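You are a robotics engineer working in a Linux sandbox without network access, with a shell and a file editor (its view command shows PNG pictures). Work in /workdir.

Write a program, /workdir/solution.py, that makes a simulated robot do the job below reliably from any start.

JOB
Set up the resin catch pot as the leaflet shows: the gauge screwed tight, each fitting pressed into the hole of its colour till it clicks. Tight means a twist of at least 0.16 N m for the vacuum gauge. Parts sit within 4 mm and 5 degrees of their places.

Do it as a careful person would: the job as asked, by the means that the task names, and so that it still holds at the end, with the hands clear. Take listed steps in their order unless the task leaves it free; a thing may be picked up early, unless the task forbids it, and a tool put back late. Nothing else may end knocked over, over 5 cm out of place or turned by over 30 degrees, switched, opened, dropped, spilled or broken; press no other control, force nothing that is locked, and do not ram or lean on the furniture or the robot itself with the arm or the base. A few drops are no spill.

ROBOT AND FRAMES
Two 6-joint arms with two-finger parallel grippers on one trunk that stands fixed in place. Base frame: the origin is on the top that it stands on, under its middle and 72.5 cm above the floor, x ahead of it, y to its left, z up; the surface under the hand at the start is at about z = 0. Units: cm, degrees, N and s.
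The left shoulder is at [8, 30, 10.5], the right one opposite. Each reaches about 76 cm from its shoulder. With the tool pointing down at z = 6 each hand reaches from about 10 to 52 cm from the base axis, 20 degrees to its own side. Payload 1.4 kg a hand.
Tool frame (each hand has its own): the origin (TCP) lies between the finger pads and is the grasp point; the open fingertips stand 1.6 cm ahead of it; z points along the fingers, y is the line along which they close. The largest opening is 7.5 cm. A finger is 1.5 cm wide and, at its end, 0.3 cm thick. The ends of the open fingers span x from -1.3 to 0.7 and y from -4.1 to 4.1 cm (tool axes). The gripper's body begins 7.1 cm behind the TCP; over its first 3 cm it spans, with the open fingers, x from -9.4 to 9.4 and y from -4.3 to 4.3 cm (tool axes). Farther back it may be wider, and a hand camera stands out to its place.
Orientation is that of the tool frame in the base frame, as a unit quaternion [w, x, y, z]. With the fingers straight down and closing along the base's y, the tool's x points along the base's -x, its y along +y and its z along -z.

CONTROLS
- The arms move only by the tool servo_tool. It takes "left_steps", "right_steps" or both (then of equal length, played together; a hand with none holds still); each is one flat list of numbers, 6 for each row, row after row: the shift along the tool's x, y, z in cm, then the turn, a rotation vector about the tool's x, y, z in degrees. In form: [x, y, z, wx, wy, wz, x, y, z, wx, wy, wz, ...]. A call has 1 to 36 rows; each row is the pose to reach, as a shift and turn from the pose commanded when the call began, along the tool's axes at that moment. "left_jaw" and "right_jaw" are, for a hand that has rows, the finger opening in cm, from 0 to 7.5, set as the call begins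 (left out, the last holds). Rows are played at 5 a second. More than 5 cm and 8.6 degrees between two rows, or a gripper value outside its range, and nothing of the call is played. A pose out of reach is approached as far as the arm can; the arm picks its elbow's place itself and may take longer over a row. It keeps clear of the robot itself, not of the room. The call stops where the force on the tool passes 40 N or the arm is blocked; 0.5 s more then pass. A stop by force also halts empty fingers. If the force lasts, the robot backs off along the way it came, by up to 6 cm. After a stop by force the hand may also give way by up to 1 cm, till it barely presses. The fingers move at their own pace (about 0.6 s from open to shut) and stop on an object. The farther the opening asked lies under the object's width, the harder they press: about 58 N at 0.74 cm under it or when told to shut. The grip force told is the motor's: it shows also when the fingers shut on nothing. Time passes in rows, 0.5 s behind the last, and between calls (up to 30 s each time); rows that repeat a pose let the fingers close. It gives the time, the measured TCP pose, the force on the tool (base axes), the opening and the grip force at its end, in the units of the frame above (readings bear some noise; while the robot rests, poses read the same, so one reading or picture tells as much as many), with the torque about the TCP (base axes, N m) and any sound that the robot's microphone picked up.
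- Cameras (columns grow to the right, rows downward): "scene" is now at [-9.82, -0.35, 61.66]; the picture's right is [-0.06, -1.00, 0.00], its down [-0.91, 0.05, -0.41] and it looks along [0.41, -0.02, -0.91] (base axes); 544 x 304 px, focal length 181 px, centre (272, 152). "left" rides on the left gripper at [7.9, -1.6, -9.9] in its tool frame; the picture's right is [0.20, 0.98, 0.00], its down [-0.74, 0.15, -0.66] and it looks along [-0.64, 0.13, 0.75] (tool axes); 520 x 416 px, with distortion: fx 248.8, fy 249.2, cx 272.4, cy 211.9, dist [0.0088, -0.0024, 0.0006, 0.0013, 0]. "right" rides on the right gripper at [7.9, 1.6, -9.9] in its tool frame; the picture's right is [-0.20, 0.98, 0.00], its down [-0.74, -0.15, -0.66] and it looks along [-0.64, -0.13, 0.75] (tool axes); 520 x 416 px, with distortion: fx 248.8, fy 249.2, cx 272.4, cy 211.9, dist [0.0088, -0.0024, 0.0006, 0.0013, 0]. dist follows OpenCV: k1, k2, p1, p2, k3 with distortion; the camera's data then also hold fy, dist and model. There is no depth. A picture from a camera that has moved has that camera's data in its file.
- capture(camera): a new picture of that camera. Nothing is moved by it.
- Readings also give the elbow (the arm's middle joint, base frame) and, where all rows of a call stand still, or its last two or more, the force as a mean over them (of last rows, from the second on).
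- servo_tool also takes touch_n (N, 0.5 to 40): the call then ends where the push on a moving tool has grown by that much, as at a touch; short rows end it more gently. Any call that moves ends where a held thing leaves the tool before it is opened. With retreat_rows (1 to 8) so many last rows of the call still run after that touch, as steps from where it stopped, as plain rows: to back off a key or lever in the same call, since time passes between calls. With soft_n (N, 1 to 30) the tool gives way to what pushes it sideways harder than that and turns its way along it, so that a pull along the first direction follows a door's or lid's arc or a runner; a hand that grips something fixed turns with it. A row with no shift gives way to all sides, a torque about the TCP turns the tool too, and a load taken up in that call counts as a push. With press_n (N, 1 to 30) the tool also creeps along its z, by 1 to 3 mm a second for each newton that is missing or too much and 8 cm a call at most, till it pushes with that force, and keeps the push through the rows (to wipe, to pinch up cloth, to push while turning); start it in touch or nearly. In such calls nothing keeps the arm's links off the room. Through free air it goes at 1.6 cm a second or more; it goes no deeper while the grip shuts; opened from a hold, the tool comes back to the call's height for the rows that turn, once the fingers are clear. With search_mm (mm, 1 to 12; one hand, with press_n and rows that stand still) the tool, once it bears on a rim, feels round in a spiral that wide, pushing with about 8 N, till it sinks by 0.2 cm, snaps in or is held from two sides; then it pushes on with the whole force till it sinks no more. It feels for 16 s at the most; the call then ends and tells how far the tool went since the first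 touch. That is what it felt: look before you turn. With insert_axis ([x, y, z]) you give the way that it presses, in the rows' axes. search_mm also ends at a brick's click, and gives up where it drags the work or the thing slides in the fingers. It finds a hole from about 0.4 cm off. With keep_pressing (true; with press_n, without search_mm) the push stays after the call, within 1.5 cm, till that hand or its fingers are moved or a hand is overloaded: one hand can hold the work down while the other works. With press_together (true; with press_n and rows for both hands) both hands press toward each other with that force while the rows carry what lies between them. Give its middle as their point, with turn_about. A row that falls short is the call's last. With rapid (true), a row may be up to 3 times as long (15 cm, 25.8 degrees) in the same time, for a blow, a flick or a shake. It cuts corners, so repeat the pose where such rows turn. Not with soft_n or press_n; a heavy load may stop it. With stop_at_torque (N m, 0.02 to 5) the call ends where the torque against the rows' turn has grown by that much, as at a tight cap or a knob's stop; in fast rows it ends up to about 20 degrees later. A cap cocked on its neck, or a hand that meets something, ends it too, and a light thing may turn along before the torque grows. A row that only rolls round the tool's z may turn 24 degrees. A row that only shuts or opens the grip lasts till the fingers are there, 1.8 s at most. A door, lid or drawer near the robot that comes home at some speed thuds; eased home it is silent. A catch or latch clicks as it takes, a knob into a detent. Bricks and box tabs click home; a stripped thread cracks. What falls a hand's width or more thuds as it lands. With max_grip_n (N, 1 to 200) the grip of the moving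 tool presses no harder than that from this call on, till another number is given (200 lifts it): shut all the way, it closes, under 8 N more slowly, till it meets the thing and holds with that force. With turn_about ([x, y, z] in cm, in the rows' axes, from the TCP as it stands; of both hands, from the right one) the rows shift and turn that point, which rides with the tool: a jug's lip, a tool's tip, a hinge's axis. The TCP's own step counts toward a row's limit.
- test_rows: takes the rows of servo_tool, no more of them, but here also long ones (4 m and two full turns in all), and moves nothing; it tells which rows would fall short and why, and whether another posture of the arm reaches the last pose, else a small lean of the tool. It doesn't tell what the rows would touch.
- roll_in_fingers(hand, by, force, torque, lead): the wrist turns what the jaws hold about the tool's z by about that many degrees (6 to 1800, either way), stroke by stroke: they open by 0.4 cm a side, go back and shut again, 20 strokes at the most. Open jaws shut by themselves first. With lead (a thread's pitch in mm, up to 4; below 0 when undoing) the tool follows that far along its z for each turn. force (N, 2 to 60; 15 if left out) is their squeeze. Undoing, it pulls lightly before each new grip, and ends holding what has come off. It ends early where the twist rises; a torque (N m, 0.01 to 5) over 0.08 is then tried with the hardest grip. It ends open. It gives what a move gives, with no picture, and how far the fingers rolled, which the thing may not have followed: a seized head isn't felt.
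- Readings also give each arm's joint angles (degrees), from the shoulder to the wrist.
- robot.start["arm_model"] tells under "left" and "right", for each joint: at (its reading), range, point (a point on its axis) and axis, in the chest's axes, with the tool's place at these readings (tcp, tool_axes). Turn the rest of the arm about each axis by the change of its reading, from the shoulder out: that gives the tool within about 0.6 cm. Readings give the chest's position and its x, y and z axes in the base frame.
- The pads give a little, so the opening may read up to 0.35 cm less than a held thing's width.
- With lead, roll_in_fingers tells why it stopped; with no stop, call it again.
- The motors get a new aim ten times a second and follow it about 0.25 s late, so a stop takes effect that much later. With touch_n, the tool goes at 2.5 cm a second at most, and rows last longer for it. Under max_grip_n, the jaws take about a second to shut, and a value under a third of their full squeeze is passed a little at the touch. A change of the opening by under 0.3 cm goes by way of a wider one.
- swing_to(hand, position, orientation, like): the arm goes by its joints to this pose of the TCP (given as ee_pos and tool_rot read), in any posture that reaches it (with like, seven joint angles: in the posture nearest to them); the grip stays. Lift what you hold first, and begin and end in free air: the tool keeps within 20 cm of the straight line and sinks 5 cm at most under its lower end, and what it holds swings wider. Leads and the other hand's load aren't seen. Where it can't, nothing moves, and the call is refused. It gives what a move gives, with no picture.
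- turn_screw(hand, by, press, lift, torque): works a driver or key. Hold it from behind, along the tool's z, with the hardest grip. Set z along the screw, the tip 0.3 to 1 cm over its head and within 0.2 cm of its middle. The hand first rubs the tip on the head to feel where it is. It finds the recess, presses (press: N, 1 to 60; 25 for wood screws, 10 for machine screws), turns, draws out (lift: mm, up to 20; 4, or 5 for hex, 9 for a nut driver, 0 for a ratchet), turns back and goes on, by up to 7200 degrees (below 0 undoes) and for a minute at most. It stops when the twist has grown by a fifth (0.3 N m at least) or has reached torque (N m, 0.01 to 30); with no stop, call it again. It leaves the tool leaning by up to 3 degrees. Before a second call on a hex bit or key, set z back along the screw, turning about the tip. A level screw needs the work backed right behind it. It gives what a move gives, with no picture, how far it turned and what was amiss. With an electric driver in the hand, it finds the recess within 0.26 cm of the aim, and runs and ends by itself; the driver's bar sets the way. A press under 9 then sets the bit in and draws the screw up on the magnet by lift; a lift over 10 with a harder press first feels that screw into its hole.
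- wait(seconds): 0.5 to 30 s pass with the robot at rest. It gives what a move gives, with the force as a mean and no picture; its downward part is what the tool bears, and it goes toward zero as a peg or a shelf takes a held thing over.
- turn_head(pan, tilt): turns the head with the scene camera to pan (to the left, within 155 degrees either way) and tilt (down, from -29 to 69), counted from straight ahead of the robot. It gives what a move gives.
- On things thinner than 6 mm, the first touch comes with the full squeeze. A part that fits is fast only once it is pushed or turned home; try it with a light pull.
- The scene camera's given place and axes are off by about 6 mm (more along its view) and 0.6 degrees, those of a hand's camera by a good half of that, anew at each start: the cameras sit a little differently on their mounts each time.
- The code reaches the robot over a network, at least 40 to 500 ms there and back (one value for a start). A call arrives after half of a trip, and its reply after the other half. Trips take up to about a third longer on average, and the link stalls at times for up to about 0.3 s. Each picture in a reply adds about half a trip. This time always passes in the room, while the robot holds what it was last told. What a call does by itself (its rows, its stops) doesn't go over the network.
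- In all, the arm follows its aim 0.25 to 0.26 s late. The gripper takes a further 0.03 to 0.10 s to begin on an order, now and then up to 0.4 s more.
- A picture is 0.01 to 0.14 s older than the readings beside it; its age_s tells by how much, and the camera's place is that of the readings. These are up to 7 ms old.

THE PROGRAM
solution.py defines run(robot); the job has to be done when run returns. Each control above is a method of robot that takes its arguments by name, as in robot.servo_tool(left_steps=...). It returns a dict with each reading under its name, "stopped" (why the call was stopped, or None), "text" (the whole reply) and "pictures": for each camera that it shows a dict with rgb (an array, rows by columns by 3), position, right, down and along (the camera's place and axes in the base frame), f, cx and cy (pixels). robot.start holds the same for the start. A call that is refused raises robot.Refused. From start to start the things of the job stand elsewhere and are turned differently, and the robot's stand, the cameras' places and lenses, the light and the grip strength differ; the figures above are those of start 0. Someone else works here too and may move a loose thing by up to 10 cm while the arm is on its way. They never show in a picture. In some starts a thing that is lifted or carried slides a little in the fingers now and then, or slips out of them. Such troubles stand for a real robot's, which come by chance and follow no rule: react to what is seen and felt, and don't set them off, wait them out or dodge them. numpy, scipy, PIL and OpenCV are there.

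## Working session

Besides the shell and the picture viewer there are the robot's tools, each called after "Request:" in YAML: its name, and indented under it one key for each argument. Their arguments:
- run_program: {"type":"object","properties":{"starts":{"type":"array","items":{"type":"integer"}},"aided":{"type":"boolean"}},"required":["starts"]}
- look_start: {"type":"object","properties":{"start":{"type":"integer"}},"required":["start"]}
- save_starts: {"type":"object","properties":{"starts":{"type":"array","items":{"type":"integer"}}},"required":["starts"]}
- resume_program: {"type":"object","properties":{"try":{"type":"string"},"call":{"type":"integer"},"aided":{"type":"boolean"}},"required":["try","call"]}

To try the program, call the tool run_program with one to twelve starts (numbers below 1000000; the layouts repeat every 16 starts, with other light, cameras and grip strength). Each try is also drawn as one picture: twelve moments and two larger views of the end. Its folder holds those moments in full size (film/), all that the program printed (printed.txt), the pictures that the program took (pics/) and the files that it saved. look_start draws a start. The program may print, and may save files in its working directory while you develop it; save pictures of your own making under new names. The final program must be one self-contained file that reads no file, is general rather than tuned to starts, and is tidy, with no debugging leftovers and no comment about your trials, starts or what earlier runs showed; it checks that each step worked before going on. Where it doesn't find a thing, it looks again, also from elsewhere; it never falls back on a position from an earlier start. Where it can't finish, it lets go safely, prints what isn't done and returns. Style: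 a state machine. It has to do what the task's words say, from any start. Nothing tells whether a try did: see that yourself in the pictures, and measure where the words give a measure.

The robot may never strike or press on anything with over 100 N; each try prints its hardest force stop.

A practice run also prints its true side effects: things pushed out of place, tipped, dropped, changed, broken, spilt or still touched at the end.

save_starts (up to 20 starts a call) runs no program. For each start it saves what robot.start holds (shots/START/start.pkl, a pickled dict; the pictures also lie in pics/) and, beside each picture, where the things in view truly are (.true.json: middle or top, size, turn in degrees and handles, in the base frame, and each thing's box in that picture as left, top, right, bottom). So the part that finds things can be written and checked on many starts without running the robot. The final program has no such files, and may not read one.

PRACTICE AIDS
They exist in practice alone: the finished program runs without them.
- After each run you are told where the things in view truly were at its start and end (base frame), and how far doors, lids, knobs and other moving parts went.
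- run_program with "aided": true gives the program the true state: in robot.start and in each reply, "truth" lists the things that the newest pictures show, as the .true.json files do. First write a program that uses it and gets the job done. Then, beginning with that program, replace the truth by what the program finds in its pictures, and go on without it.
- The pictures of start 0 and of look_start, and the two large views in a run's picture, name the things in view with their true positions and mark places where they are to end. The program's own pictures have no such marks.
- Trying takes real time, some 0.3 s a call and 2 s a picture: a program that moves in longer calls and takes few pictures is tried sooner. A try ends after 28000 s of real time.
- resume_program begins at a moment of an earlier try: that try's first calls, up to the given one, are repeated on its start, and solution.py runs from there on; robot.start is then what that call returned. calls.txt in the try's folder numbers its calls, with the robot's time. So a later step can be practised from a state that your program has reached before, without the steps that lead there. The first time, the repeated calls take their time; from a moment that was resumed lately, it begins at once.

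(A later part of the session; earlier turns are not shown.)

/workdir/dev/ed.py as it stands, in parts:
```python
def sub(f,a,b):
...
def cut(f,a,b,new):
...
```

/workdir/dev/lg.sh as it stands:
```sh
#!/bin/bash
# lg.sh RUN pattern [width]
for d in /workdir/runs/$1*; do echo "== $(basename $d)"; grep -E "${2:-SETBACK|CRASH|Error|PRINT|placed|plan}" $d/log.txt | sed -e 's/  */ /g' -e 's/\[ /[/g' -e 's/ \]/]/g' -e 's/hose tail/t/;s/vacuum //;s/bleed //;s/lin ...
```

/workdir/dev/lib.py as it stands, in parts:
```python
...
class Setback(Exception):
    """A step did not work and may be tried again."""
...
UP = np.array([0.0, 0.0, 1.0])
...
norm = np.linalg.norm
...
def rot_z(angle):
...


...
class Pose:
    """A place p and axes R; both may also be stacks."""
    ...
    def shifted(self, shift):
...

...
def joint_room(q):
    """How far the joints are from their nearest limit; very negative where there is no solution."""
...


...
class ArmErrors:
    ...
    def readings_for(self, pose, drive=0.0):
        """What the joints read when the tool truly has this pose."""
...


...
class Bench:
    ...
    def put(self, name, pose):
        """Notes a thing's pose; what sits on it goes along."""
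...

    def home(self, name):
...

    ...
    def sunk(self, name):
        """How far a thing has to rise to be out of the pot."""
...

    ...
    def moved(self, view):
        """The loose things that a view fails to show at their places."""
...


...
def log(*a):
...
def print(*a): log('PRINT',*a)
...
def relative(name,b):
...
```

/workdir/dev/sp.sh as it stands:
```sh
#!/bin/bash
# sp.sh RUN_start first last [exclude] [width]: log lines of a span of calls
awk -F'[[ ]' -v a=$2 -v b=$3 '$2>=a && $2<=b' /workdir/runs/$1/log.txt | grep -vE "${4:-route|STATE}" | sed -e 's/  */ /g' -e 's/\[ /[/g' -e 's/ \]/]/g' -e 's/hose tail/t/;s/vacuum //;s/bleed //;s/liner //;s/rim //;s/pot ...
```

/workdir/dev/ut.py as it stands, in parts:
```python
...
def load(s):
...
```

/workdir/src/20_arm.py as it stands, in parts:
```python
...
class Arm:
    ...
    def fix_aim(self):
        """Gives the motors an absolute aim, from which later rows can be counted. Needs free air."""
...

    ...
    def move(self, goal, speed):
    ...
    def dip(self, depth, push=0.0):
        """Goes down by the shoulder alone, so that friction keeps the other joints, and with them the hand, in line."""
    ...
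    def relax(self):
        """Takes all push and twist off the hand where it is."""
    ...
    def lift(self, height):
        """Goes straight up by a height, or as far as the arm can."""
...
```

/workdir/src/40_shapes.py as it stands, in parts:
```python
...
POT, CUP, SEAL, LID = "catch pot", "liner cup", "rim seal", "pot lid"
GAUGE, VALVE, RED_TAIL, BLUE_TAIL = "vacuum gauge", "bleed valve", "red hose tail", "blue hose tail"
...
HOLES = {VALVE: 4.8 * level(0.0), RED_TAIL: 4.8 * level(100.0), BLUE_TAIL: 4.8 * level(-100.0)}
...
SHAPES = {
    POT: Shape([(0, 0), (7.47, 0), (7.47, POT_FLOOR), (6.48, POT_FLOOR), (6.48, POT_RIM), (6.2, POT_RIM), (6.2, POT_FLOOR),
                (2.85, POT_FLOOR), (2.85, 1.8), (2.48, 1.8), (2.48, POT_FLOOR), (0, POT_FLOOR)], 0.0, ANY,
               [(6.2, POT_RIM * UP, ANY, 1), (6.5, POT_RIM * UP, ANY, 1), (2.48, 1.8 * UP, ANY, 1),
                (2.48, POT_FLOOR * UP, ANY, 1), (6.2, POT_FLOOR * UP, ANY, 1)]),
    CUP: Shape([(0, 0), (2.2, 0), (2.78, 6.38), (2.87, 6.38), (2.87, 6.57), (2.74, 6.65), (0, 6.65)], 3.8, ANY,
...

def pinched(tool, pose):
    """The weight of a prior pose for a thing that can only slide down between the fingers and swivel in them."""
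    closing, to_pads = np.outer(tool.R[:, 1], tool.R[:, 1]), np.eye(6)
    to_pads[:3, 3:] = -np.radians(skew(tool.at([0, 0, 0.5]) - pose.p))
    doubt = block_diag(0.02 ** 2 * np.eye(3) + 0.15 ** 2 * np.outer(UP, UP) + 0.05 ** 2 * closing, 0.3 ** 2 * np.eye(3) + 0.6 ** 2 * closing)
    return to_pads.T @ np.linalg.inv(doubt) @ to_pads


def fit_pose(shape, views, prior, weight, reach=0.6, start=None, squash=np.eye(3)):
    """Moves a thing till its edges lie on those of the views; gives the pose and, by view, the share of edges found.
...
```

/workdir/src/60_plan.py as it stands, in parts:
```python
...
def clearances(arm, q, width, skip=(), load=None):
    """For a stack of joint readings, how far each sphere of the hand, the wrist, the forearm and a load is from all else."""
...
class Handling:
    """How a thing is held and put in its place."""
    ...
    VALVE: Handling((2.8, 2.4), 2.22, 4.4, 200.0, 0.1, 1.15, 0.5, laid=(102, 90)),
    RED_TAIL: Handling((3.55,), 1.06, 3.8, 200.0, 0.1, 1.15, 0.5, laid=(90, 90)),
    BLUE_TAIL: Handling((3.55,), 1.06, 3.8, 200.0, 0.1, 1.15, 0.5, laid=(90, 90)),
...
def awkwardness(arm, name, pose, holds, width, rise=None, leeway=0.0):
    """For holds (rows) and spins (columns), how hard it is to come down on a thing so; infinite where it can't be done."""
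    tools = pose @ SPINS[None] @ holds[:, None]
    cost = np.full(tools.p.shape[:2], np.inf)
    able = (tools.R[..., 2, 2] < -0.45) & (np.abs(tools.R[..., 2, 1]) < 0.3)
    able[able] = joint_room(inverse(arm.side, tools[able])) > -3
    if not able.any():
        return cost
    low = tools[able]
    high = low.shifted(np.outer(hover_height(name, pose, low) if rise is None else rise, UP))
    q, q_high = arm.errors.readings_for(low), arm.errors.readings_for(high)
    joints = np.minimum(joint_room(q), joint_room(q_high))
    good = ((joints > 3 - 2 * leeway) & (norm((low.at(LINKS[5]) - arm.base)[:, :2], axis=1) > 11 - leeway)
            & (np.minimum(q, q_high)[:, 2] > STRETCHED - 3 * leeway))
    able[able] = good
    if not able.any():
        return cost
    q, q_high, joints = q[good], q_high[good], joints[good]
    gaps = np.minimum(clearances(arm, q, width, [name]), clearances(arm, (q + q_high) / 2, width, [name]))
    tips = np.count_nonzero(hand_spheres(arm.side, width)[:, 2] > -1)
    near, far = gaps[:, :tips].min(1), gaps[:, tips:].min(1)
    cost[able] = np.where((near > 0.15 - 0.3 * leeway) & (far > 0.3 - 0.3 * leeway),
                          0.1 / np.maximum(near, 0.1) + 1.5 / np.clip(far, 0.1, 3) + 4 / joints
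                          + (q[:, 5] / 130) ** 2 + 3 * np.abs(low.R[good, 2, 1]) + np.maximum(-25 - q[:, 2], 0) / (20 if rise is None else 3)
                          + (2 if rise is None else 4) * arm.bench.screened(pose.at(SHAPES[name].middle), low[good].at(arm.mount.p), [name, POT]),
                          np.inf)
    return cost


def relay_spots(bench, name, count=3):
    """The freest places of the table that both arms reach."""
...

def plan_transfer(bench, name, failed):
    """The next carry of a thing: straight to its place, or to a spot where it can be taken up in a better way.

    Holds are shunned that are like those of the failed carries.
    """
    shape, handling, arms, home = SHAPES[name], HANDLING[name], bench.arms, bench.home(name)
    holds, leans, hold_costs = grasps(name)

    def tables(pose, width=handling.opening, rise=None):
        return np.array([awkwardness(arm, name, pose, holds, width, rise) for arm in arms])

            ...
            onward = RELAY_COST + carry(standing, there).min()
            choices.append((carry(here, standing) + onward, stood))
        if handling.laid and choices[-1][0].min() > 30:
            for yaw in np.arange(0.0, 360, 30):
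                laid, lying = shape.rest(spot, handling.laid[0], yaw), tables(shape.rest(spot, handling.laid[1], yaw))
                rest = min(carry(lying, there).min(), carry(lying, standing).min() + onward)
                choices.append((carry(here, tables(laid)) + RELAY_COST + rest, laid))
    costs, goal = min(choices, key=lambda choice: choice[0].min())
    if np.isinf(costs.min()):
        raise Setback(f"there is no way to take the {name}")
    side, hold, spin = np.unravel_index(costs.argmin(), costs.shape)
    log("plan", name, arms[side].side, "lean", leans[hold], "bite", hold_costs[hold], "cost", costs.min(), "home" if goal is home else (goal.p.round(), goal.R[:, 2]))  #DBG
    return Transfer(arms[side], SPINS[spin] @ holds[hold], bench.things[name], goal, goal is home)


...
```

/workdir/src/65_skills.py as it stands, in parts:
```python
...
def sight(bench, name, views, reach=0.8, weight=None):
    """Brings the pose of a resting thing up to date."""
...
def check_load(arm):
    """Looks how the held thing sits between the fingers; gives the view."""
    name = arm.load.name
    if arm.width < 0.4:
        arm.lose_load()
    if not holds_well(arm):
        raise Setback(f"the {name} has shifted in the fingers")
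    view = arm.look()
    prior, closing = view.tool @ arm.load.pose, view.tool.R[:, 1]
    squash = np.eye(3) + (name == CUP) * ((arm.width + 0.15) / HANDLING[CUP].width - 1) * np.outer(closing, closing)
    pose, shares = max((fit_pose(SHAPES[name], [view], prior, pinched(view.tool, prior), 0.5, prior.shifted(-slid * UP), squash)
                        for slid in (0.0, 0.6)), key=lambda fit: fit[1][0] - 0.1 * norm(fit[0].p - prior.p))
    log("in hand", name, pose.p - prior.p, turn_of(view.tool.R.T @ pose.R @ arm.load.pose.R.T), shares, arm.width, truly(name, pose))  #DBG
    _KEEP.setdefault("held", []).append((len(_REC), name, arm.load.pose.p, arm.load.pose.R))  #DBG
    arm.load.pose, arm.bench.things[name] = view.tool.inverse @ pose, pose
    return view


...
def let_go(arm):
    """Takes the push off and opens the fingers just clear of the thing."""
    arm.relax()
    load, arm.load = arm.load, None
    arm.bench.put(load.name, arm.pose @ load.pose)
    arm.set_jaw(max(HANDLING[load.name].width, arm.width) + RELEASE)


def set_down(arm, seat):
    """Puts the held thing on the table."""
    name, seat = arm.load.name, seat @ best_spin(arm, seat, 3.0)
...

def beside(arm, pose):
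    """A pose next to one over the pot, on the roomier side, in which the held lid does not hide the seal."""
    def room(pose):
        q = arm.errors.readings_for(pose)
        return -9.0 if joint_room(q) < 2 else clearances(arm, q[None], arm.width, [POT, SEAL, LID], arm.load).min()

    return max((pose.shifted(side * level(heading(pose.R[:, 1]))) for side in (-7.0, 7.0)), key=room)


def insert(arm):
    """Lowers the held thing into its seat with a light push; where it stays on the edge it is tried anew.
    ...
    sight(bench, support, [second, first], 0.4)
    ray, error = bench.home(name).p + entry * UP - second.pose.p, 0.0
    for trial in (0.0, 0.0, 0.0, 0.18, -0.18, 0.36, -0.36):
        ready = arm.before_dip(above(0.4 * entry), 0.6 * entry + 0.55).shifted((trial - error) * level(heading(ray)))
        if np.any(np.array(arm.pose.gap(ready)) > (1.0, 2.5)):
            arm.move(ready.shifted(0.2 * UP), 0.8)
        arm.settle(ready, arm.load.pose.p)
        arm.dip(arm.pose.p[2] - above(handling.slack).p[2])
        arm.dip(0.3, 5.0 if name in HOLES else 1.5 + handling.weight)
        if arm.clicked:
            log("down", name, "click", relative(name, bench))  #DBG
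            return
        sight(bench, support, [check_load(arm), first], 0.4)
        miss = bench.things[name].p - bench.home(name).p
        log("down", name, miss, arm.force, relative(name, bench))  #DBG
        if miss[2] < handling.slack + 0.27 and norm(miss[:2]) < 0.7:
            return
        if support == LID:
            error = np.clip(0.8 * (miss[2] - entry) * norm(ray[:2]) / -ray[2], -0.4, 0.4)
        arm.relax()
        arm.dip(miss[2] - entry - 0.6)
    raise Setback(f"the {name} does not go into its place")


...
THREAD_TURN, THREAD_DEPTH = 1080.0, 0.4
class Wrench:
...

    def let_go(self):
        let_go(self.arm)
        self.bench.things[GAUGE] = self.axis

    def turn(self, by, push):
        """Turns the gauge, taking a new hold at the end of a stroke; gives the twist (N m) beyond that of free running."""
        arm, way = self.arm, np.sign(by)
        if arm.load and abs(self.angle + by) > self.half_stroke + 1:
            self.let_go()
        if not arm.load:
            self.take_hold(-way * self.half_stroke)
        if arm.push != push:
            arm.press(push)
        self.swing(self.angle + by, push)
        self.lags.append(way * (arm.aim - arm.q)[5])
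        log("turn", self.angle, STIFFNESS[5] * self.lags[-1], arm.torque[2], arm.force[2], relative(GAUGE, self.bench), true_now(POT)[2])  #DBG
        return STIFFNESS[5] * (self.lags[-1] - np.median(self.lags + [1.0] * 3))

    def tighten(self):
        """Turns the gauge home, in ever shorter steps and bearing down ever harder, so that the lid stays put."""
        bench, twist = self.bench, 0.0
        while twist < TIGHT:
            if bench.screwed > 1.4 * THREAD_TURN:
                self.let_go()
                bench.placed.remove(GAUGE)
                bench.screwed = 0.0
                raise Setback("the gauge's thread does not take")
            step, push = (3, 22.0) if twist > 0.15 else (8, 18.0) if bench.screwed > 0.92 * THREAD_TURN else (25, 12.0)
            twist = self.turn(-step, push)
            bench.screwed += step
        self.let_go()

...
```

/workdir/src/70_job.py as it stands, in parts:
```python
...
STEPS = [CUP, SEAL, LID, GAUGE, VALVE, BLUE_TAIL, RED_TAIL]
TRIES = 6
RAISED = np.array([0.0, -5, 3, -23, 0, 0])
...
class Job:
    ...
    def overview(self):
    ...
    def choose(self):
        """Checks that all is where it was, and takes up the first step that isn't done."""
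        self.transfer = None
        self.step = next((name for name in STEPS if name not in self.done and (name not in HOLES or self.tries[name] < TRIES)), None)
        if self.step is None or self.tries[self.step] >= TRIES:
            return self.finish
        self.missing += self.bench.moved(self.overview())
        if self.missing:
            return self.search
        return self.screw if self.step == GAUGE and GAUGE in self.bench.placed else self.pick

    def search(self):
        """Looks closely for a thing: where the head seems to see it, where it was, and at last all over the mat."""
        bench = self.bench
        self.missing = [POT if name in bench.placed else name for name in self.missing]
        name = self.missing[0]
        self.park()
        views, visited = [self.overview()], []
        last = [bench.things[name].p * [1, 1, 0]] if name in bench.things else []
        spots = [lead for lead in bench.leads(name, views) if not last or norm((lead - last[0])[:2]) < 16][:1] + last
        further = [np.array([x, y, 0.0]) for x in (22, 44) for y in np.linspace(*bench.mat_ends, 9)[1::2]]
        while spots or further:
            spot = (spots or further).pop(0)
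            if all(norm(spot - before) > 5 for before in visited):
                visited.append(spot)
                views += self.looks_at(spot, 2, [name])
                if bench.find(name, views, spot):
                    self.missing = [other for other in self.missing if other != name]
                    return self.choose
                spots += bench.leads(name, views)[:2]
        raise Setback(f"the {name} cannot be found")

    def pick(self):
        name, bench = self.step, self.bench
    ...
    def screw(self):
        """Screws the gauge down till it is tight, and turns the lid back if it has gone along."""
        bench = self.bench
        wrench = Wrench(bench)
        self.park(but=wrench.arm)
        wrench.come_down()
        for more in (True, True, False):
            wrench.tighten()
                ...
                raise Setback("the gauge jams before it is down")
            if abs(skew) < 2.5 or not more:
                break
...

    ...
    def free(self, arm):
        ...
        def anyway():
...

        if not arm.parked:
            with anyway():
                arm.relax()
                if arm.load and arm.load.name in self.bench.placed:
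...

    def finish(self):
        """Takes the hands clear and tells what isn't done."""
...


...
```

Request:
run_program:
  starts: [2,4,6,14,15,3]
  aided: true

```text
start 2: the program ran to its end; ended at 637 s after 343 calls; force stops 0; side effects: none; picture: runs/020_start2/film.png
truly, at the start (base frame, cm): catch pot middle [18.5, 12.8, 4.3], turned -28.0 degrees; liner cup middle [35.6, 20.0, 3.3], turned 106.0 degrees; rim seal middle [17.5, -10.5, 0.7], turned 155.0 degrees; pot lid middle [46.3, -18.0, 1.7], turned -90.0 degrees; vacuum gauge middle [24.0, -26.2, 2.4], turned 74.0 degrees; hose tail middle [30.6, -41.5, 1.0], turned 178.0 degrees; hose tail middle [51.6, -34.0, 2.3], turned -172.0 degrees; bleed valve middle [46.1, -3.8, 1.8], turned -178.0 degrees; fittings block middle [35.9, -33.8, 0.9], turned -91.0 degrees; cover nut middle [27.8, 45.0, 1.2], turned -90.0 degrees; light cover middle [41.8, 51.0, 1.0], turned -90.0 degrees; cover nut middle [27.8, 57.0, 1.2], turned -90.0 degrees; balsa core block middle [36.8, -59.5, 1.0], turned -93.0 degrees; foam core block middle [25.8, -59.5, 1.0], turned -85.0 degrees; leaflet middle [64.5, -2.0, 13.3], turned -90.0 degrees; plywood hard point middle [14.8, -59.5, 1.0], turned -94.0 degrees
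truly, at the end (base frame, cm): catch pot middle [18.5, 12.8, 4.3], turned -28.0 degrees; liner cup middle [18.5, 12.7, 4.2], turned 91.0 degrees; rim seal middle [18.6, 12.7, 8.3], turned 140.0 degrees; pot lid middle [18.7, 12.8, 10.0], turned -32.0 degrees; vacuum gauge middle [18.7, 12.8, 13.0], turned 176.0 degrees; hose tail middle [14.3, 14.6, 11.2], turned 74.0 degrees; hose tail middle [22.3, 9.6, 11.2], turned -25.0 degrees; bleed valve middle [21.3, 16.9, 10.7], turned 120.0 degrees; cover nut middle [27.8, 45.0, 1.2], turned -90.0 degrees; cover nut middle [29.8, 51.0, 1.2], turned -90.0 degrees; cover nut middle [27.8, 57.0, 1.2], turned -90.0 degrees; foam core block middle [25.8, -59.5, 1.0], turned -85.0 degrees; plywood hard point middle [14.8, -59.5, 1.0], turned -94.0 degrees; balsa core block middle [36.8, -59.5, 1.0], turned -93.0 degrees; fittings block middle [35.9, -33.8, 0.9], turned -91.0 degrees; light cover middle [41.8, 51.0, 1.0], turned -90.0 degrees

start 4: the program ran to its end; ended at 785 s after 467 calls; force stops 0; side effects: none; picture: runs/020_start4/film.png
truly, at the start (base frame, cm): catch pot middle [37.3, 15.1, 4.3], turned -173.0 degrees; liner cup middle [22.2, 6.0, 3.3], turned -111.0 degrees; rim seal middle [24.1, -8.4, 0.7], turned -15.0 degrees; pot lid middle [44.5, -7.6, 1.7], turned -86.0 degrees; vacuum gauge middle [49.1, -23.4, 2.4], turned -72.0 degrees; hose tail middle [30.4, -33.1, 2.3], turned 75.0 degrees; hose tail middle [14.1, -23.0, 2.3], turned 5.0 degrees; bleed valve middle [18.4, -28.6, 1.8], turned 41.0 degrees; fittings block middle [36.3, -22.9, 0.9], turned -92.0 degrees; balsa core block middle [36.8, -49.5, 1.0], turned -93.0 degrees; leaflet middle [64.4, 11.5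, 13.3], turned -91.0 degrees; cover nut middle [27.8, 55.0, 1.2], turned -90.0 degrees; balsa core block middle [36.8, -59.0, 1.0], turned -87.0 degrees; light cover middle [41.8, 61.0, 1.0], turned -90.0 degrees; plywood hard point middle [14.8, -49.5, 1.0], turned -94.0 degrees; foam core block middle [25.8, -59.0, 1.0], turned -95.0 degrees
truly, at the end (base frame, cm): catch pot middle [37.3, 15.1, 4.3], turned -173.0 degrees; liner cup middle [37.3, 15.0, 4.2], turned -76.0 degrees; rim seal middle [37.3, 15.1, 8.3], turned 13.0 degrees; pot lid middle [37.2, 15.0, 10.0], turned -176.0 degrees; vacuum gauge middle [37.2, 15.0, 13.0], turned 21.0 degrees; hose tail middle [41.9, 16.2, 11.2], turned -161.0 degrees; hose tail middle [32.5, 15.5, 11.2], turned 127.0 degrees; bleed valve middle [37.6, 10.3, 10.7], turned 106.0 degrees; foam core block middle [25.8, -49.5, 1.0], turned -85.0 degrees; cover nut middle [27.8, 55.0, 1.2], turned -90.0 degrees; foam core block middle [25.8, -59.0, 1.0], turned -95.0 degrees; cover nut middle [29.8, 61.0, 1.2], turned -90.0 degrees; balsa core block middle [36.8, -49.5, 1.0], turned -93.0 degrees; plywood hard point middle [14.8, -59.0, 1.0], turned -86.0 degrees; balsa core block middle [36.8, -59.0, 1.0], turned -87.0 degrees; light cover middle [41.8, 61.0, 1.0], turned -90.0 degrees

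start 6: the program ran to its end; ended at 752 s after 391 calls; force stops 0; side effects: none; picture: runs/020_start6/film.png
truly, at the start (base frame, cm): catch pot middle [32.8, 17.0, 4.3], turned -90.0 degrees; liner cup middle [28.0, 31.6, 3.3], turned -40.0 degrees; rim seal middle [15.7, 1.7, 0.7], turned -95.0 degrees; pot lid middle [41.2, -0.1, 1.7], turned -91.0 degrees; vacuum gauge middle [48.4, -23.2, 2.4], turned -65.0 degrees; hose tail middle [22.7, -10.4, 2.3], turned -35.0 degrees; hose tail middle [28.4, -8.3, 2.3], turned 33.0 degrees; bleed valve middle [47.0, -14.8, 1.8], turned -97.0 degrees; fittings block middle [31.8, -17.5, 0.9], turned -90.0 degrees; balsa core block middle [31.8, -44.5, 1.0], turned -93.0 degrees; leaflet middle [59.6, 14.5, 13.3], turned -90.0 degrees; foam core block middle [20.8, -54.0, 1.0], turned -95.0 degrees; plywood hard point middle [9.8, -44.5, 1.0], turned -94.0 degrees; cover nut middle [22.8, 60.0, 1.2], turned -90.0 degrees; light cover middle [36.8, 66.0, 1.0], turned -90.0 degrees; plywood hard point middle [9.8, -54.0, 1.0], turned -86.0 degrees
truly, at the end (base frame, cm): catch pot middle [32.8, 17.0, 4.3], turned -90.0 degrees; liner cup middle [32.6, 17.0, 4.2], turned -101.0 degrees; rim seal middle [32.7, 16.9, 8.3], turned -52.0 degrees; pot lid middle [32.5, 17.0, 10.0], turned -91.0 degrees; vacuum gauge middle [32.5, 17.0, 13.0], turned 24.0 degrees; hose tail middle [31.8, 21.8, 11.2], turned -55.0 degrees; hose tail middle [31.6, 12.3, 11.2], turned 31.0 degrees; bleed valve middle [37.4, 16.9, 10.7], turned 51.0 degrees; foam core block middle [20.8, -54.0, 1.0], turned -95.0 degrees; foam core block middle [20.8, -44.5, 1.0], turned -85.0 degrees; balsa core block middle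 [31.8, -54.0, 1.0], turned -87.0 degrees; balsa core block middle [31.8, -44.5, 1.0], turned -93.0 degrees; plywood hard point middle [9.8, -54.0, 1.0], turned -86.0 degrees; plywood hard point middle [9.8, -44.5, 1.0], turned -94.0 degrees; light cover middle [36.8, 66.0, 1.0], turned -90.0 degrees; fittings block middle [31.8, -17.5, 0.9], turned -90.0 degrees

start 14: the program ran to its end; ended at 757 s after 420 calls; force stops 0; side effects: none; picture: runs/020_start14/film.png
truly, at the start (base frame, cm): catch pot middle [28.0, 13.6, 4.3], turned -7.0 degrees; liner cup middle [45.3, 30.2, 3.3], turned -136.0 degrees; rim seal middle [23.4, -6.0, 0.7], turned -14.0 degrees; pot lid middle [44.0, -5.2, 1.7], turned -96.0 degrees; vacuum gauge middle [26.6, -26.6, 2.4], turned 75.0 degrees; hose tail middle [38.1, -35.5, 1.0], turned 166.0 degrees; hose tail middle [25.4, -18.3, 2.3], turned 172.0 degrees; bleed valve middle [42.8, -19.0, 1.8], turned -92.0 degrees; fittings block middle [39.3, -27.7, 0.9], turned -102.0 degrees; balsa core block middle [36.8, -49.5, 1.0], turned -93.0 degrees; foam core block middle [25.8, -49.5, 1.0], turned -85.0 degrees; cover nut middle [27.8, 55.0, 1.2], turned -90.0 degrees; balsa core block middle [36.8, -59.0, 1.0], turned -87.0 degrees; leaflet middle [64.4, 6.2, 13.3], turned -90.0 degrees; light cover middle [41.8, 61.0, 1.0], turned -90.0 degrees; plywood hard point middle [14.8, -49.5, 1.0], turned -94.0 degrees
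truly, at the end (base frame, cm): catch pot middle [28.0, 13.6, 4.3], turned -7.0 degrees; liner cup middle [28.0, 13.6, 4.2], turned -173.0 degrees; rim seal middle [28.1, 13.6, 8.3], turned 9.0 degrees; pot lid middle [28.2, 13.7, 10.0], turned -7.0 degrees; vacuum gauge middle [28.2, 13.7, 13.0], turned 173.0 degrees; hose tail middle [23.4, 13.5, 11.2], turned 117.0 degrees; hose tail middle [32.8, 12.3, 11.2], turned 136.0 degrees; bleed valve middle [28.8, 18.5, 10.7], turned -144.0 degrees; foam core block middle [25.8, -49.5, 1.0], turned -85.0 degrees; cover nut middle [27.8, 55.0, 1.2], turned -90.0 degrees; foam core block middle [25.8, -59.0, 1.0], turned -95.0 degrees; plywood hard point middle [14.8, -59.0, 1.0], turned -86.0 degrees; balsa core block middle [36.8, -49.5, 1.0], turned -93.0 degrees; balsa core block middle [36.8, -59.0, 1.0], turned -87.0 degrees; light cover middle [41.8, 61.0, 1.0], turned -90.0 degrees; fittings block middle [39.3, -27.7, 0.9], turned -102.0 degrees

start 15: the program ran to its end; ended at 860 s after 432 calls; force stops 0; side effects: none; picture: runs/020_start15/film.png
truly, at the start (base frame, cm): catch pot middle [26.8, 26.6, 4.3], turned -30.0 degrees; liner cup middle [26.5, 10.7, 3.3], turned -99.0 degrees; rim seal middle [29.8, -18.0, 0.7], turned -90.0 degrees; pot lid middle [46.2, -19.6, 1.7], turned -90.0 degrees; vacuum gauge middle [23.3, -36.1, 2.4], turned -165.0 degrees; hose tail middle [58.6, -38.7, 2.3], turned -93.0 degrees; hose tail middle [23.8, -6.7, 2.3], turned -95.0 degrees; bleed valve middle [39.8, -45.9, 1.8], turned 20.0 degrees; fittings block middle [35.2, -33.1, 0.9], turned -90.0 degrees; cover nut middle [27.8, 45.0, 1.2], turned -90.0 degrees; light cover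 middle [41.8, 51.0, 1.0], turned -90.0 degrees; cover nut middle [27.8, 57.0, 1.2], turned -90.0 degrees; balsa core block middle [36.8, -59.5, 1.0], turned -93.0 degrees; foam core block middle [25.8, -59.5, 1.0], turned -85.0 degrees; leaflet middle [64.5, -2.0, 13.3], turned -90.0 degrees; plywood hard point middle [14.8, -59.5, 1.0], turned -94.0 degrees
truly, at the end (base frame, cm): catch pot middle [26.8, 26.6, 4.3], turned -30.0 degrees; liner cup middle [26.7, 26.6, 4.2], turned -36.0 degrees; rim seal middle [26.8, 26.5, 8.3], turned 12.0 degrees; pot lid middle [26.7, 26.6, 10.0], turned -32.0 degrees; vacuum gauge middle [26.7, 26.6, 13.0], turned -123.0 degrees; hose tail middle [22.3, 28.4, 11.2], turned 11.0 degrees; hose tail middle [30.3, 23.4, 11.2], turned -40.0 degrees; bleed valve middle [29.3, 30.7, 10.7], turned -87.0 degrees; cover nut middle [27.8, 45.0, 1.2], turned -90.0 degrees; cover nut middle [29.8, 51.0, 1.2], turned -90.0 degrees; cover nut middle [27.8, 57.0, 1.2], turned -90.0 degrees; foam core block middle [25.8, -59.5, 1.0], turned -85.0 degrees; plywood hard point middle [14.8, -59.5, 1.0], turned -94.0 degrees; balsa core block middle [36.8, -59.5, 1.0], turned -93.0 degrees; light cover middle [41.8, 51.0, 1.0], turned -90.0 degrees; foam core block middle [25.8, -69.0, 1.0], turned -95.0 degrees

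start 3: the program ran to its end; ended at 765 s after 426 calls; force stops 0; side effects: none; picture: runs/020_start3/film.png
truly, at the start (base frame, cm): catch pot middle [37.6, 19.4, 4.3], turned -1.0 degrees; liner cup middle [13.0, 15.6, 3.3], turned 43.0 degrees; rim seal middle [29.2, -5.2, 0.7], turned -93.0 degrees; pot lid middle [46.3, -3.0, 1.7], turned -90.0 degrees; vacuum gauge middle [62.2, -20.3, 2.4], turned 71.0 degrees; hose tail middle [49.7, 12.6, 2.3], turned -38.0 degrees; hose tail middle [9.9, 5.0, 2.3], turned -3.0 degrees; bleed valve middle [36.9, -31.5, 1.8], turned -3.0 degrees; fittings block middle [36.8, -17.5, 0.9], turned -90.0 degrees; balsa core block middle [36.8, -44.5, 1.0], turned -93.0 degrees; foam core block middle [25.8, -44.5, 1.0], turned -85.0 degrees; balsa core block middle [36.8, -54.0, 1.0], turned -87.0 degrees; leaflet middle [65.3, 11.7, 13.3], turned -90.0 degrees; foam core block middle [25.8, -54.0, 1.0], turned -95.0 degrees; plywood hard point middle [14.8, -44.5, 1.0], turned -94.0 degrees; cover nut middle [27.8, 60.0, 1.2], turned -90.0 degrees
truly, at the end (base frame, cm): catch pot middle [37.6, 19.3, 4.3], turned -1.0 degrees; liner cup middle [37.5, 19.3, 4.2], turned 56.0 degrees; rim seal middle [37.7, 19.3, 8.3], turned -52.0 degrees; pot lid middle [37.8, 19.4, 10.0], turned -3.0 degrees; vacuum gauge middle [37.8, 19.4, 13.0], turned 157.0 degrees; hose tail middle [33.0, 18.8, 11.2], turned -39.0 degrees; hose tail middle [42.4, 18.4, 11.2], turned 39.0 degrees; bleed valve middle [38.0, 24.2, 10.7], turned 23.0 degrees; foam core block middle [25.8, -44.5, 1.0], turned -85.0 degrees; foam core block middle [25.8, -54.0, 1.0], turned -95.0 degrees; plywood hard point middle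 [14.8, -54.0, 1.0], turned -86.0 degrees; balsa core block middle [36.8, -44.5, 1.0], turned -93.0 degrees; balsa core block middle [36.8, -54.0, 1.0], turned -87.0 degrees; light cover middle [41.8, 66.0, 1.0], turned -90.0 degrees; fittings block middle [36.8, -17.5, 0.9], turned -90.0 degrees
```

```bash
cd /workdir; cp -r src /workdir/tmp/src_020; dev/lg.sh 020 'SETBACK|CRASH|PRINT|skew|placed pot|REFUSED|heard: [^s]' 120; cat > dev/dn.sh <<'E'
#!/bin/bash
/workdir/dev/lg.sh $1 ' down ' 120 | sed -e 's/\] \[[^]]*\] | TRUE/] T/; s/ yaw.*//; s/ [0-9]*s\] down//; s/\b0\./\./g; s/| TRUE/T/; s/tilt /t/; s/\] \[[^]]*\] *$/]/' | paste -sd' ' | sed 's/== /\n/g'
E
chmod +x dev/dn.sh; dev/dn.sh 020; wc -l tmp/t6.txt; grep -E "NO WAY|Error" tmp/t6.txt
```

```text
== 020_start14
[128 230s] placed lid [0.03 -0.01 0.] 0.06 | TRUE [0.2 0.1 -0.01] tilt 0 yaw 1 sup -7
[252 479s] skew 0.97 0.33 1084.0 | TRUE [0.2 0.1 -0.01] tilt 0 yaw 0 sup -7
[256 486s] SETBACK the valve is not where it was
== 020_start15
[55 133s] SETBACK the cup is not where it was
[159 326s] placed lid [-0.05 0.02 0.01] 0.17 | TRUE [-0.1 0.2 -0.01] tilt 0 yaw 0 sup -30
[310 639s] skew 1.58 0.31 1086.0 | TRUE [-0.1 0. -0.01] tilt 0 yaw -2 sup -30
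== 020_start2
[80 130s] placed lid [0.03 -0.05 -0.19] 0.09 | TRUE [0. 0. -0.01] tilt 0 yaw -1 sup -28
[206 392s] skew 2.4 0.35 1090.0 | TRUE [0.2 0.1 -0.01] tilt 0 yaw -4 sup -28
== 020_start3
[100 192s] SETBACK the lid is not where it was
[138 260s] placed lid [0.03 0.06 0.02] 0.07 | TRUE [0.2 0.1 -0.01] tilt 0 yaw -1 sup -1
[287 548s] skew 0.45 0.32 1086.0 | TRUE [0.2 0.2 -0.01] tilt 0 yaw -2 sup -1
== 020_start4
[108 197s] SETBACK the lid is not where it was
[145 258s] placed lid [-0.16 0.01 -0.09] 0.08 | TRUE [0. 0. -0.01] tilt 0 yaw -3 sup -173
[299 538s] skew 3.13 0.33 1086.0 | TRUE [0.1 -0.1 -0.01] tilt 0 yaw -4 sup -173
[312 560s] skew 3.46 0.33 1094.0 | TRUE [0.1 0.1 -0.01] tilt 0 yaw -4 sup -173
[325 583s] skew 2.64 0.34 1102.0 | TRUE [-0.1 0. -0.01] tilt 0 yaw -3 sup -173
== 020_start6
[124 245s] placed lid [-0.06 0.08 -0.08] 0.2 | TRUE [-0.2 -0.1 -0.01] tilt 0 yaw 0 sup -90
[290 579s] skew 1.47 0.31 1095.0 | TRUE [-0.3 0. -0.01] tilt 0 yaw -1 sup -90

020_start14 [71 cup [-.07 .02 .04] T [. . .12] t2 [97 seal [-. -.01 .08] T [. . .2] t2 [124 lid [.04 .07 -.] T [.2 .1 -.01] t1 [146 gauge [.07 .15 .02] T [. . .] t0 [308 valve [-.01 .02 .56] T [.02 .04 .5] t1 [335 blue t [-.05 .02 .19] T [.01 . .1] t1 [413 red t [.01 .01 .53] T [.09 .05 .5] t1 
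020_start15 [84 cup [-.07 .03 -.05] T [-.1 .1 .02] t0 [108 seal [-.03 .02 .05] T [-.1 . .2] t2 [155 lid [-.05 .01 .02] T [-.1 .2 -.01] t0 [203 gauge [.11 .05 -.01] T [. . .] t0 [354 valve [.01 -.04 .53] T [-.04 .03 .5] t1 [380 blue t [.03 .05 .05] T [.03 .01 .] t1 [427 red t click T [.05 . .] t2 
020_start2 [26 cup [-.16 . .05] T [. . .02] t0 [50 seal [.04 -.03 .32] T [.1 -.1 .39] t3 [76 lid [. -.01 -.16] T [. . -.01] t1 [98 gauge [.03 .06 .03] T [. . .] t0 [227 valve [-. -.02 .42] T [.06 .03 .4] t1 [253 blue t [-.11 .36 .99] T [.04 .31 1.] t1 [261 blue t click T [-.07 .11 .] t1 [337 red t [.06 .02 .06] T [.05 . .1] t2 
020_start3 [70 cup [-.2 .02 -.03] T [-. -.1 .02] t0 [93 seal [-. -.02 -.03] T [. . .2] t2 [134 lid [.04 .07 -.02] T [.2 .1 -.01] t1 [179 gauge [.02 .03 -.01] T [.1 -. .] t0 [333 valve [-.01 .05 .79] T [-.05 .01 .5] t1 [344 valve [-.03 .05 .75] T [-.05 .01 .5] t1 [370 blue t [.03 .01 .87] T [.02 .08 .9] t1 [376 blue t [.03 .01 .88] T [.02 .08 .8] t1 [383 blue t [.21 .07 1.09] T [.12 .08 1.] t3 [389 blue t [.17 .1 1.14] T [.12 .18 1.] t2 [395 blue t click T [-.08 .08 .] t1 [420 red t [-.05 .02 .35] T [-.04 -.01 .3] t1 
020_start4 [71 cup [-.13 -.08 .04] T [-. -.1 .02] t1 [93 seal [.06 -.04 .25] T [.1 -. .29] t2 [141 lid [-.11 .03 .16] T [.1 -. .19] t3 [188 gauge [.02 .06 .51] T [.1 .1 .4] t0 [194 gauge [-.03 .02 .07] T [. . .] t0 [369 valve [-.08 .08 .59] T [.07 .09 .5] t0 [415 blue t click T [.07 .1 .] t0 [462 red t click T [.04 .04 .] t1 
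020_start6 [70 cup [-.09 .05 -.03] T [-.1 .1 .02] t0 [94 seal [-.1 -.04 .08] T [-.1 . .1] t1 [120 lid [-.12 .08 -.02] T [-.2 -.1 -.01] t0 [169 gauge [-.04 .02 .13] T [.1 -. .] t0 [333 valve [-.06 -.03 .58] T [-.1 -.01 .5] t0 [360 blue t [-.15 .12 .26] T [-.08 .01 .1] t1 [385 red t [-.08 .03 .15] T [.05 .06 .1] t1
274 tmp/t6.txt
12 blue hose tail [32.  6.] 180 gap 6.0 NO WAY 4s
1 blue hose tail [ 54. -18.] 180 gap 1.5 NO WAY 5s
1 blue hose tail [ 56. -32.] 180 gap 6.0 NO WAY 4s
1 red hose tail [ 47. -13.] 180 gap 6.0 NO WAY 4s
1 bleed valve [ 13. -21.] 90 gap 1.7 NO WAY 29s
7 red hose tail [20.  3.] 180 gap 6.0 NO WAY 14s
2 red hose tail [ 32. -49.] 180 gap 2.1 NO WAY 4s
1 red hose tail [ 47. -14.] 180 gap 5.2 NO WAY 5s
7 red hose tail [23.  3.] 180 gap 6.0 NO WAY 6s
10 red hose tail [ 31. -36.] 180 gap 1.8 NO WAY 5s
10 blue hose tail [ 20. -14.] 180 gap 6.0 NO WAY 6s
13 red hose tail [ 50. -31.] 180 gap 5.8 NO WAY 5s
7 blue hose tail [ 45. -13.] 180 gap 1.6 NO WAY 4s
7 bleed valve [  6. -10.] 73 gap 4.8 NO WAY 11s
13 red hose tail [ 42. -27.] 180 gap 6.0 NO WAY 4s
7 red hose tail [17. 18.] 180 gap 6.0 NO WAY 4s
1 red hose tail [ 49. -13.] 180 gap 4.1 NO WAY 4s
12 blue hose tail [38.  1.] 180 gap 6.0 NO WAY 5s
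1 blue hose tail [ 52. -23.] 180 gap 2.9 NO WAY 5s
7 blue hose tail [ 53. -12.] 90 gap 0.7 NO WAY 5s
10 red hose tail [ 30. -38.] 180 gap 3.2 NO WAY 5s
13 blue hose tail [ 36. -28.] 180 gap 6.0 NO WAY 5s
2 blue hose tail [ 60. -35.] 180 gap 6.0 NO WAY 4s
1 red hose tail [53. -8.] 180 gap 0.5 NO WAY 4s
10 red hose tail [ 33. -36.] 90 gap 1.4 NO WAY 5s
12 red hose tail [ 60. -29.] 90 gap 6.0 NO WAY 5s
13 red hose tail [ 40. -27.] 180 gap 6.0 NO WAY 4s
1 blue hose tail [ 61. -20.] 180 gap 3.5 NO WAY 4s
12 red hose tail [ 55. -40.] 180 gap 2.9 NO WAY 4s
13 red hose tail [ 52. -28.] 180 gap 6.0 NO WAY 5s
10 red hose tail [ 29. -35.] 180 gap 2.1 NO WAY 5s
```

```bash
cd /workdir && export OMP_NUM_THREADS=1 OPENBLAS_NUM_THREADS=1; dev/sp.sh 020_start4 128 146 'route|STATE|seal' 130; dev/sp.sh 020_start4 292 326 'route|STATE|settle|sight' 130; cat > dev/t7.py <<'E'
import pickle,glob,numpy as np,sys
for run in sorted(glob.glob('/workdir/runs/019*')+glob.glob('/workdir/runs/02*')):
    rec=pickle.load(open(run+'/rec.pkl','rb'))[1]; M=[]
    for i,(n,k,d) in enumerate(rec,1):
        if isinstance(d,str): continue
        T={t['name']:t for t in d.get('truth',[])}
        if all(x in T for x in ('catch pot','pot lid','rim seal')) and T['pot lid']['centre'][2]==10.0 and T['pot lid']['tilt']==0:
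            p,l,s=[np.array(T[x]['centre'][:2]) for x in ('catch pot','pot lid','rim seal')]; M.append([np.hypot(*(l-p)),np.hypot(*(l-s)),np.hypot(*(s-p))])
        if run.endswith('020_start4') and 299<i<325 and 'vacuum gauge' in T: print(i,T['pot lid']['yaw'],T['vacuum gauge']['yaw'],end='; ')
    if M: print(run[-11:],np.max(M,0).round(2),np.mean(M,0).round(2))
E
python3 dev/t7.py
```

```text
128 grip 2.53 51.4
130 in hand lid [-.04 .08 -.13] [-.1 .41 .11] [.9] 2.53 | true-mine [-.07 -.04 .08] tilt 0/0
132 in hand lid [.03 .12 -.69] [-.29 1.61 1.64] [.38] 2.51 | true-mine [.02 .14 .1] tilt 2/2
134 in hand lid [-. .02 -.] [1.41 .02 5.46] [.62] 2.51 | true-mine [.02 .11 .03] tilt 1/1
135 settle [.24 -.09 -.01 -.28 -.82 -.31] [-.12 -2.42 .46 -2.09 .48 .54]
136 settle [.16 -.02 -.01 -.12 -.7 -.3] [-.05 -.79 -.59 -1.92 -.27 .01]
137 settle [.11 -.04 -.01 -.2 -.62 -.32] [-.03 -.76 -.59 -2.07 .59 .02]
138 settle [.06 .01 -.02 -.08 -.54 -.3] [-.01 -.75 -.61 -2.14 -.3 .02]
141 in hand lid [-.04 .02 .02] [2.39 .12 1.74] [.88] 2.51 | true-mine [.02 .09 .07] tilt 3/2
141 down lid [-.11 .03 .16] [-2.7 -.7 1.4] | TRUE [.1 -. .19] tilt 3 yaw -3 sup -173
145 sight lid [-.16 .01 -.09] [.07 .04 -2.91] [.93] | true-mine [.02 .11 .12] tilt 0/0
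145 placed lid [-.16 .01 -.09] .08 | TRUE [. . -.01] tilt 0 yaw -3 sup -173
146 moved? {'atch pot': .79, 'um gauge': .71, 'ed valve': .73, 'ose tail': .94}
146 plan gauge right lean 25.0 bite .0 cost 6.82 (array([20., -6., .]), array([., ., 1.]))
292 turn 48.0 .4 .32 22.0 | TRUE [. . -.4] tilt 0 yaw -155 sup -176 -173.52
294 turn 40.0 .46 .36 15.4 | TRUE [. . -.4] tilt 0 yaw -162 sup -177 -173.52
296 turn 37.0 .84 .76 20.6 | TRUE [. .1 -.4] tilt 0 yaw -162 sup -177 -173.52
299 skew 3.13 .33 1086.0 | TRUE [.1 -.1 -.01] tilt 0 yaw -4 sup -173
301 grip 4.28 52.1
307 grip 4.28 51.4
309 turn 67.0 .98 .9 17.5 | TRUE [. . -.4] tilt 0 yaw -163 sup -177 -173.52
312 skew 3.46 .33 1094.0 | TRUE [.1 .1 -.01] tilt 0 yaw -4 sup -173
314 grip 4.28 52.1
320 grip 4.28 52.5
322 turn 67.0 .95 .92 16.6 | TRUE [. . -.4] tilt 0 yaw -163 sup -176 -173.52
325 skew 2.64 .34 1102.0 | TRUE [-.1 . -.01] tilt 0 yaw -3 sup -173
/019_start1 [0.22 0.22 0.14] [0.14 0.14 0.09]
019_start10 [0.2  0.14 0.1 ] [0.11 0.13 0.1 ]
019_start12 [0.22 0.1  0.14] [0.18 0.06 0.13]
019_start13 [0.36 0.28 0.1 ] [0.26 0.21 0.1 ]
/019_start2 [0.22 0.22 0.14] [0.16 0.09 0.11]
/019_start7 [0.14 0.14 0.1 ] [0.11 0.03 0.07]
020_start14 [0.22 0.22 0.14] [0.22 0.17 0.1 ]
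020_start15 [0.22 0.22 0.14] [0.11 0.15 0.1 ]
/020_start2 [0.3  0.22 0.14] [0.18 0.17 0.14]
/020_start3 [0.28 0.22 0.14] [0.24 0.15 0.11]
300 -177.0 21.0; 301 -177.0 21.0; 302 -176.0 21.0; 303 -174.0 23.0; 304 -174.0 23.0; 305 -174.0 23.0; 306 -174.0 23.0; 307 -174.0 23.0; 308 -174.0 23.0; 309 -177.0 20.0; 310 -177.0 20.0; 311 -177.0 20.0; 312 -177.0 20.0; 313 -177.0 20.0; 314 -177.0 20.0; 315 -176.0 21.0; 316 -173.0 24.0; 317 -173.0 24.0; 318 -173.0 24.0; 319 -173.0 24.0; 320 -173.0 24.0; 321 -173.0 24.0; 322 -176.0 21.0; 323 -176.0 21.0; 324 -176.0 21.0; /020_start4 [0.22 0.14 0.1 ] [0.1  0.08 0.05]
/020_start6 [0.3  0.22 0.14] [0.26 0.18 0.13]
```

```bash
cd /workdir && cat > /tmp/e.py <<'E'
import sys; sys.path.insert(0,'/workdir/dev')
from ed import *
A='src/20_arm.py'; S='src/65_skills.py'; J='src/70_job.py'; P='src/60_plan.py'; H='src/40_shapes.py'
sub(H,'def pinched(tool, pose):','def pinched(name, tool, pose):')
sub(H,'''    doubt = block_diag(0.02 ** 2 * np.eye(3) + 0.15 ** 2 * np.outer(UP, UP) + 0.05 ** 2 * closing, 0.3 ** 2 * np.eye(3) + 0.6 ** 2 * closing)
''','''    doubt = block_diag(0.02 ** 2 * np.eye(3) + 0.15 ** 2 * np.outer(UP, UP) + 0.05 ** 2 * closing,
                       0.3 ** 2 * np.eye(3) + (name == LID) * 3.0 ** 2 * np.outer(UP, UP) + 0.6 ** 2 * closing)
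''')
cut(S,'    pose, shares = max((fit_pose','    log("in hand"','''    slips = [(0.0, 0), (0.6, 0)] + (name == LID) * [(0.6, -8), (0.6, 8)]
    fits = [fit_pose(SHAPES[name], [view], prior, pinched(name, view.tool, prior), 0.5, Pose(prior.p - slid * UP, rot_z(yaw) @ prior.R), squash)
            for slid, yaw in slips]
    pose, shares = max(fits, key=lambda fit: fit[1][0] - 0.1 * norm(fit[0].p - prior.p))
''')
sub(S,'''    arm.relax()
    load, arm.load = arm.load, None
    arm.bench.put(load.name, arm.pose @ load.pose)
''','''    load = arm.load
    with suppress(Setback):
        arm.relax()
    arm.load = None
    if load.name not in arm.bench.placed:
        arm.bench.put(load.name, arm.pose @ load.pose)
''')
sub(S,'''    def let_go(self):
        let_go(self.arm)
        self.bench.things[GAUGE] = self.axis

''','')
sub(S,'self.let_go()','let_go(self.arm)')
cut(S,'''        arm.dip(0.3, 5.0 if name in HOLES''','''        if support == LID:''','''        for push in (5.0, 11.0) if name in HOLES else (1.5 + handling.weight,):
            arm.dip(0.3, push)
            if arm.clicked:
                log("down", name, "click", relative(name, bench))  #DBG
                return
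            sight(bench, support, [check_load(arm), first], 0.4)
            miss = bench.things[name].p - bench.home(name).p
            log("down", name, miss, arm.force, relative(name, bench))  #DBG
            if miss[2] < handling.slack + 0.27 and norm(miss[:2]) < 0.7:
                return
            if miss[2] > entry - 0.15:
                break
''')
sub(S,'''            step, push = (3, 22.0) if twist > 0.15 else (8, 18.0) if bench.screwed > 0.92 * THREAD_TURN else (25, 12.0)
''','''            if twist > 0.15 or 0 <= bench.screwed - THREAD_TURN < 60:
                step, push = 2.5, 22.0
            elif bench.screwed > 0.92 * THREAD_TURN:
                step, push = 7.0, 18.0
            else:
                step, push = 25.0, 12.0
''')
sub(S,'''def beside(arm, pose):''','''def lower(arm):
    """Takes the held thing straight down till it meets what lies below, and lets it go there."""
    pose, depth = arm.pose, 0.0
    while True:
        q = arm.errors.readings_for(pose.shifted(-(depth + 0.25) * UP))
        if joint_room(q) < 0.5 or clearances(arm, q[None], arm.width, [arm.load.name], arm.load).min() < 0:
            break
        depth += 0.25
    with suppress(Setback):
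        arm.move(pose.shifted(-depth * UP), 0.6)
    if arm.load:
        let_go(arm)
    arm.lift(5.0)


def beside(arm, pose):''')
cut(J,'''        if not arm.parked:
            with anyway():
                arm.relax()''','    def finish(self):','''        bench = self.bench
        if arm.load or not arm.parked:
            with anyway():
                let_go(arm) if arm.load and arm.load.name in bench.placed else arm.relax()
            with anyway():
                arm.lift(5.0 + (bench.sunk(arm.load.name) if arm.load else 0.0))
        with anyway():
            if not arm.aim_known:
                arm.fix_aim()
        if arm.load:
            self.missing.append(arm.load.name)
            for seat in seats_back(bench, arm.load.name, self.transfer.origin):
                with anyway():
                    if arm.load:
                        set_down(arm, seat)
        with anyway():
            if arm.load:
                lower(arm)

''')
sub(J,'''                let_go(arm) if arm.load and arm.load.name in bench.placed else arm.relax()
''','''                if arm.load and arm.load.name in bench.placed:
                    let_go(arm)
                arm.relax()
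''')
sub(P,'''def plan_transfer(bench, name, failed):''','''def seats_back(bench, name, origin):
    """Poses on the table in which a thing can be left as it was found."""
    level_with_table = origin.shifted(-(origin.p + SHAPES[name].hull @ origin.R.T)[:, 2].min() * UP)
    seats = [origin] + [level_with_table.shifted((spot - origin.p) * [1, 1, 0]) for spot in relay_spots(bench, name)]
    return [seat for seat in seats if norm((seat.p - bench.things[POT].p)[:2]) > SHAPES[POT].radius]


def plan_transfer(bench, name, failed, leeway=0.0):''')
sub(P,'awkwardness(arm, name, pose, holds, width, rise) for arm','awkwardness(arm, name, pose, holds, width, rise, leeway) for arm')
sub(P,'''    if np.isinf(costs.min()):
        raise Setback(f"there is no way''','''    if np.isinf(costs.min()):
        if not leeway:
            return plan_transfer(bench, name, failed, 1.0)
        raise Setback(f"there is no way''')
sub(P,'(np.abs(tools.R[..., 2, 1]) < 0.3)','(np.abs(tools.R[..., 2, 1]) < 0.3 + 0.25 * leeway)')
sub(P,'Handling((3.55,),','Handling((3.55, 0.5),')
sub(J,'TRIES = 6','TRIES = 8')
sub(J,'abs(skew) < 2.5 or','abs(skew) < 2.0 or')
sub(J,'''        self.missing += self.bench.moved(self.overview())
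        if self.missing:
            return self.search
''','''        self.missing += self.bench.moved(self.overview())
        if self.missing:
            return self.search
''')
sub(J,'''        raise Setback(f"the {name} cannot be found")
''','''        return self.do_without

    def do_without(self):
        """Gives a thing up once it has twice been searched for in vain."""
        name = self.missing[0]
        self.tries[name] += TRIES / 2
        if self.tries[name] >= TRIES:
            print(f"The {name} cannot be found.")
            self.missing = [other for other in self.missing if other != name]
            if name == POT:
                return self.finish
            self.bench.things.pop(name, None)
        return self.choose
''')
E
python3 /tmp/e.py && ./build.sh dev; export OMP_NUM_THREADS=1 OPENBLAS_NUM_THREADS=1; (python3 dev/t6.py 2 900 > tmp/t6.txt 2>&1 &)
```

```text
(no output)
```

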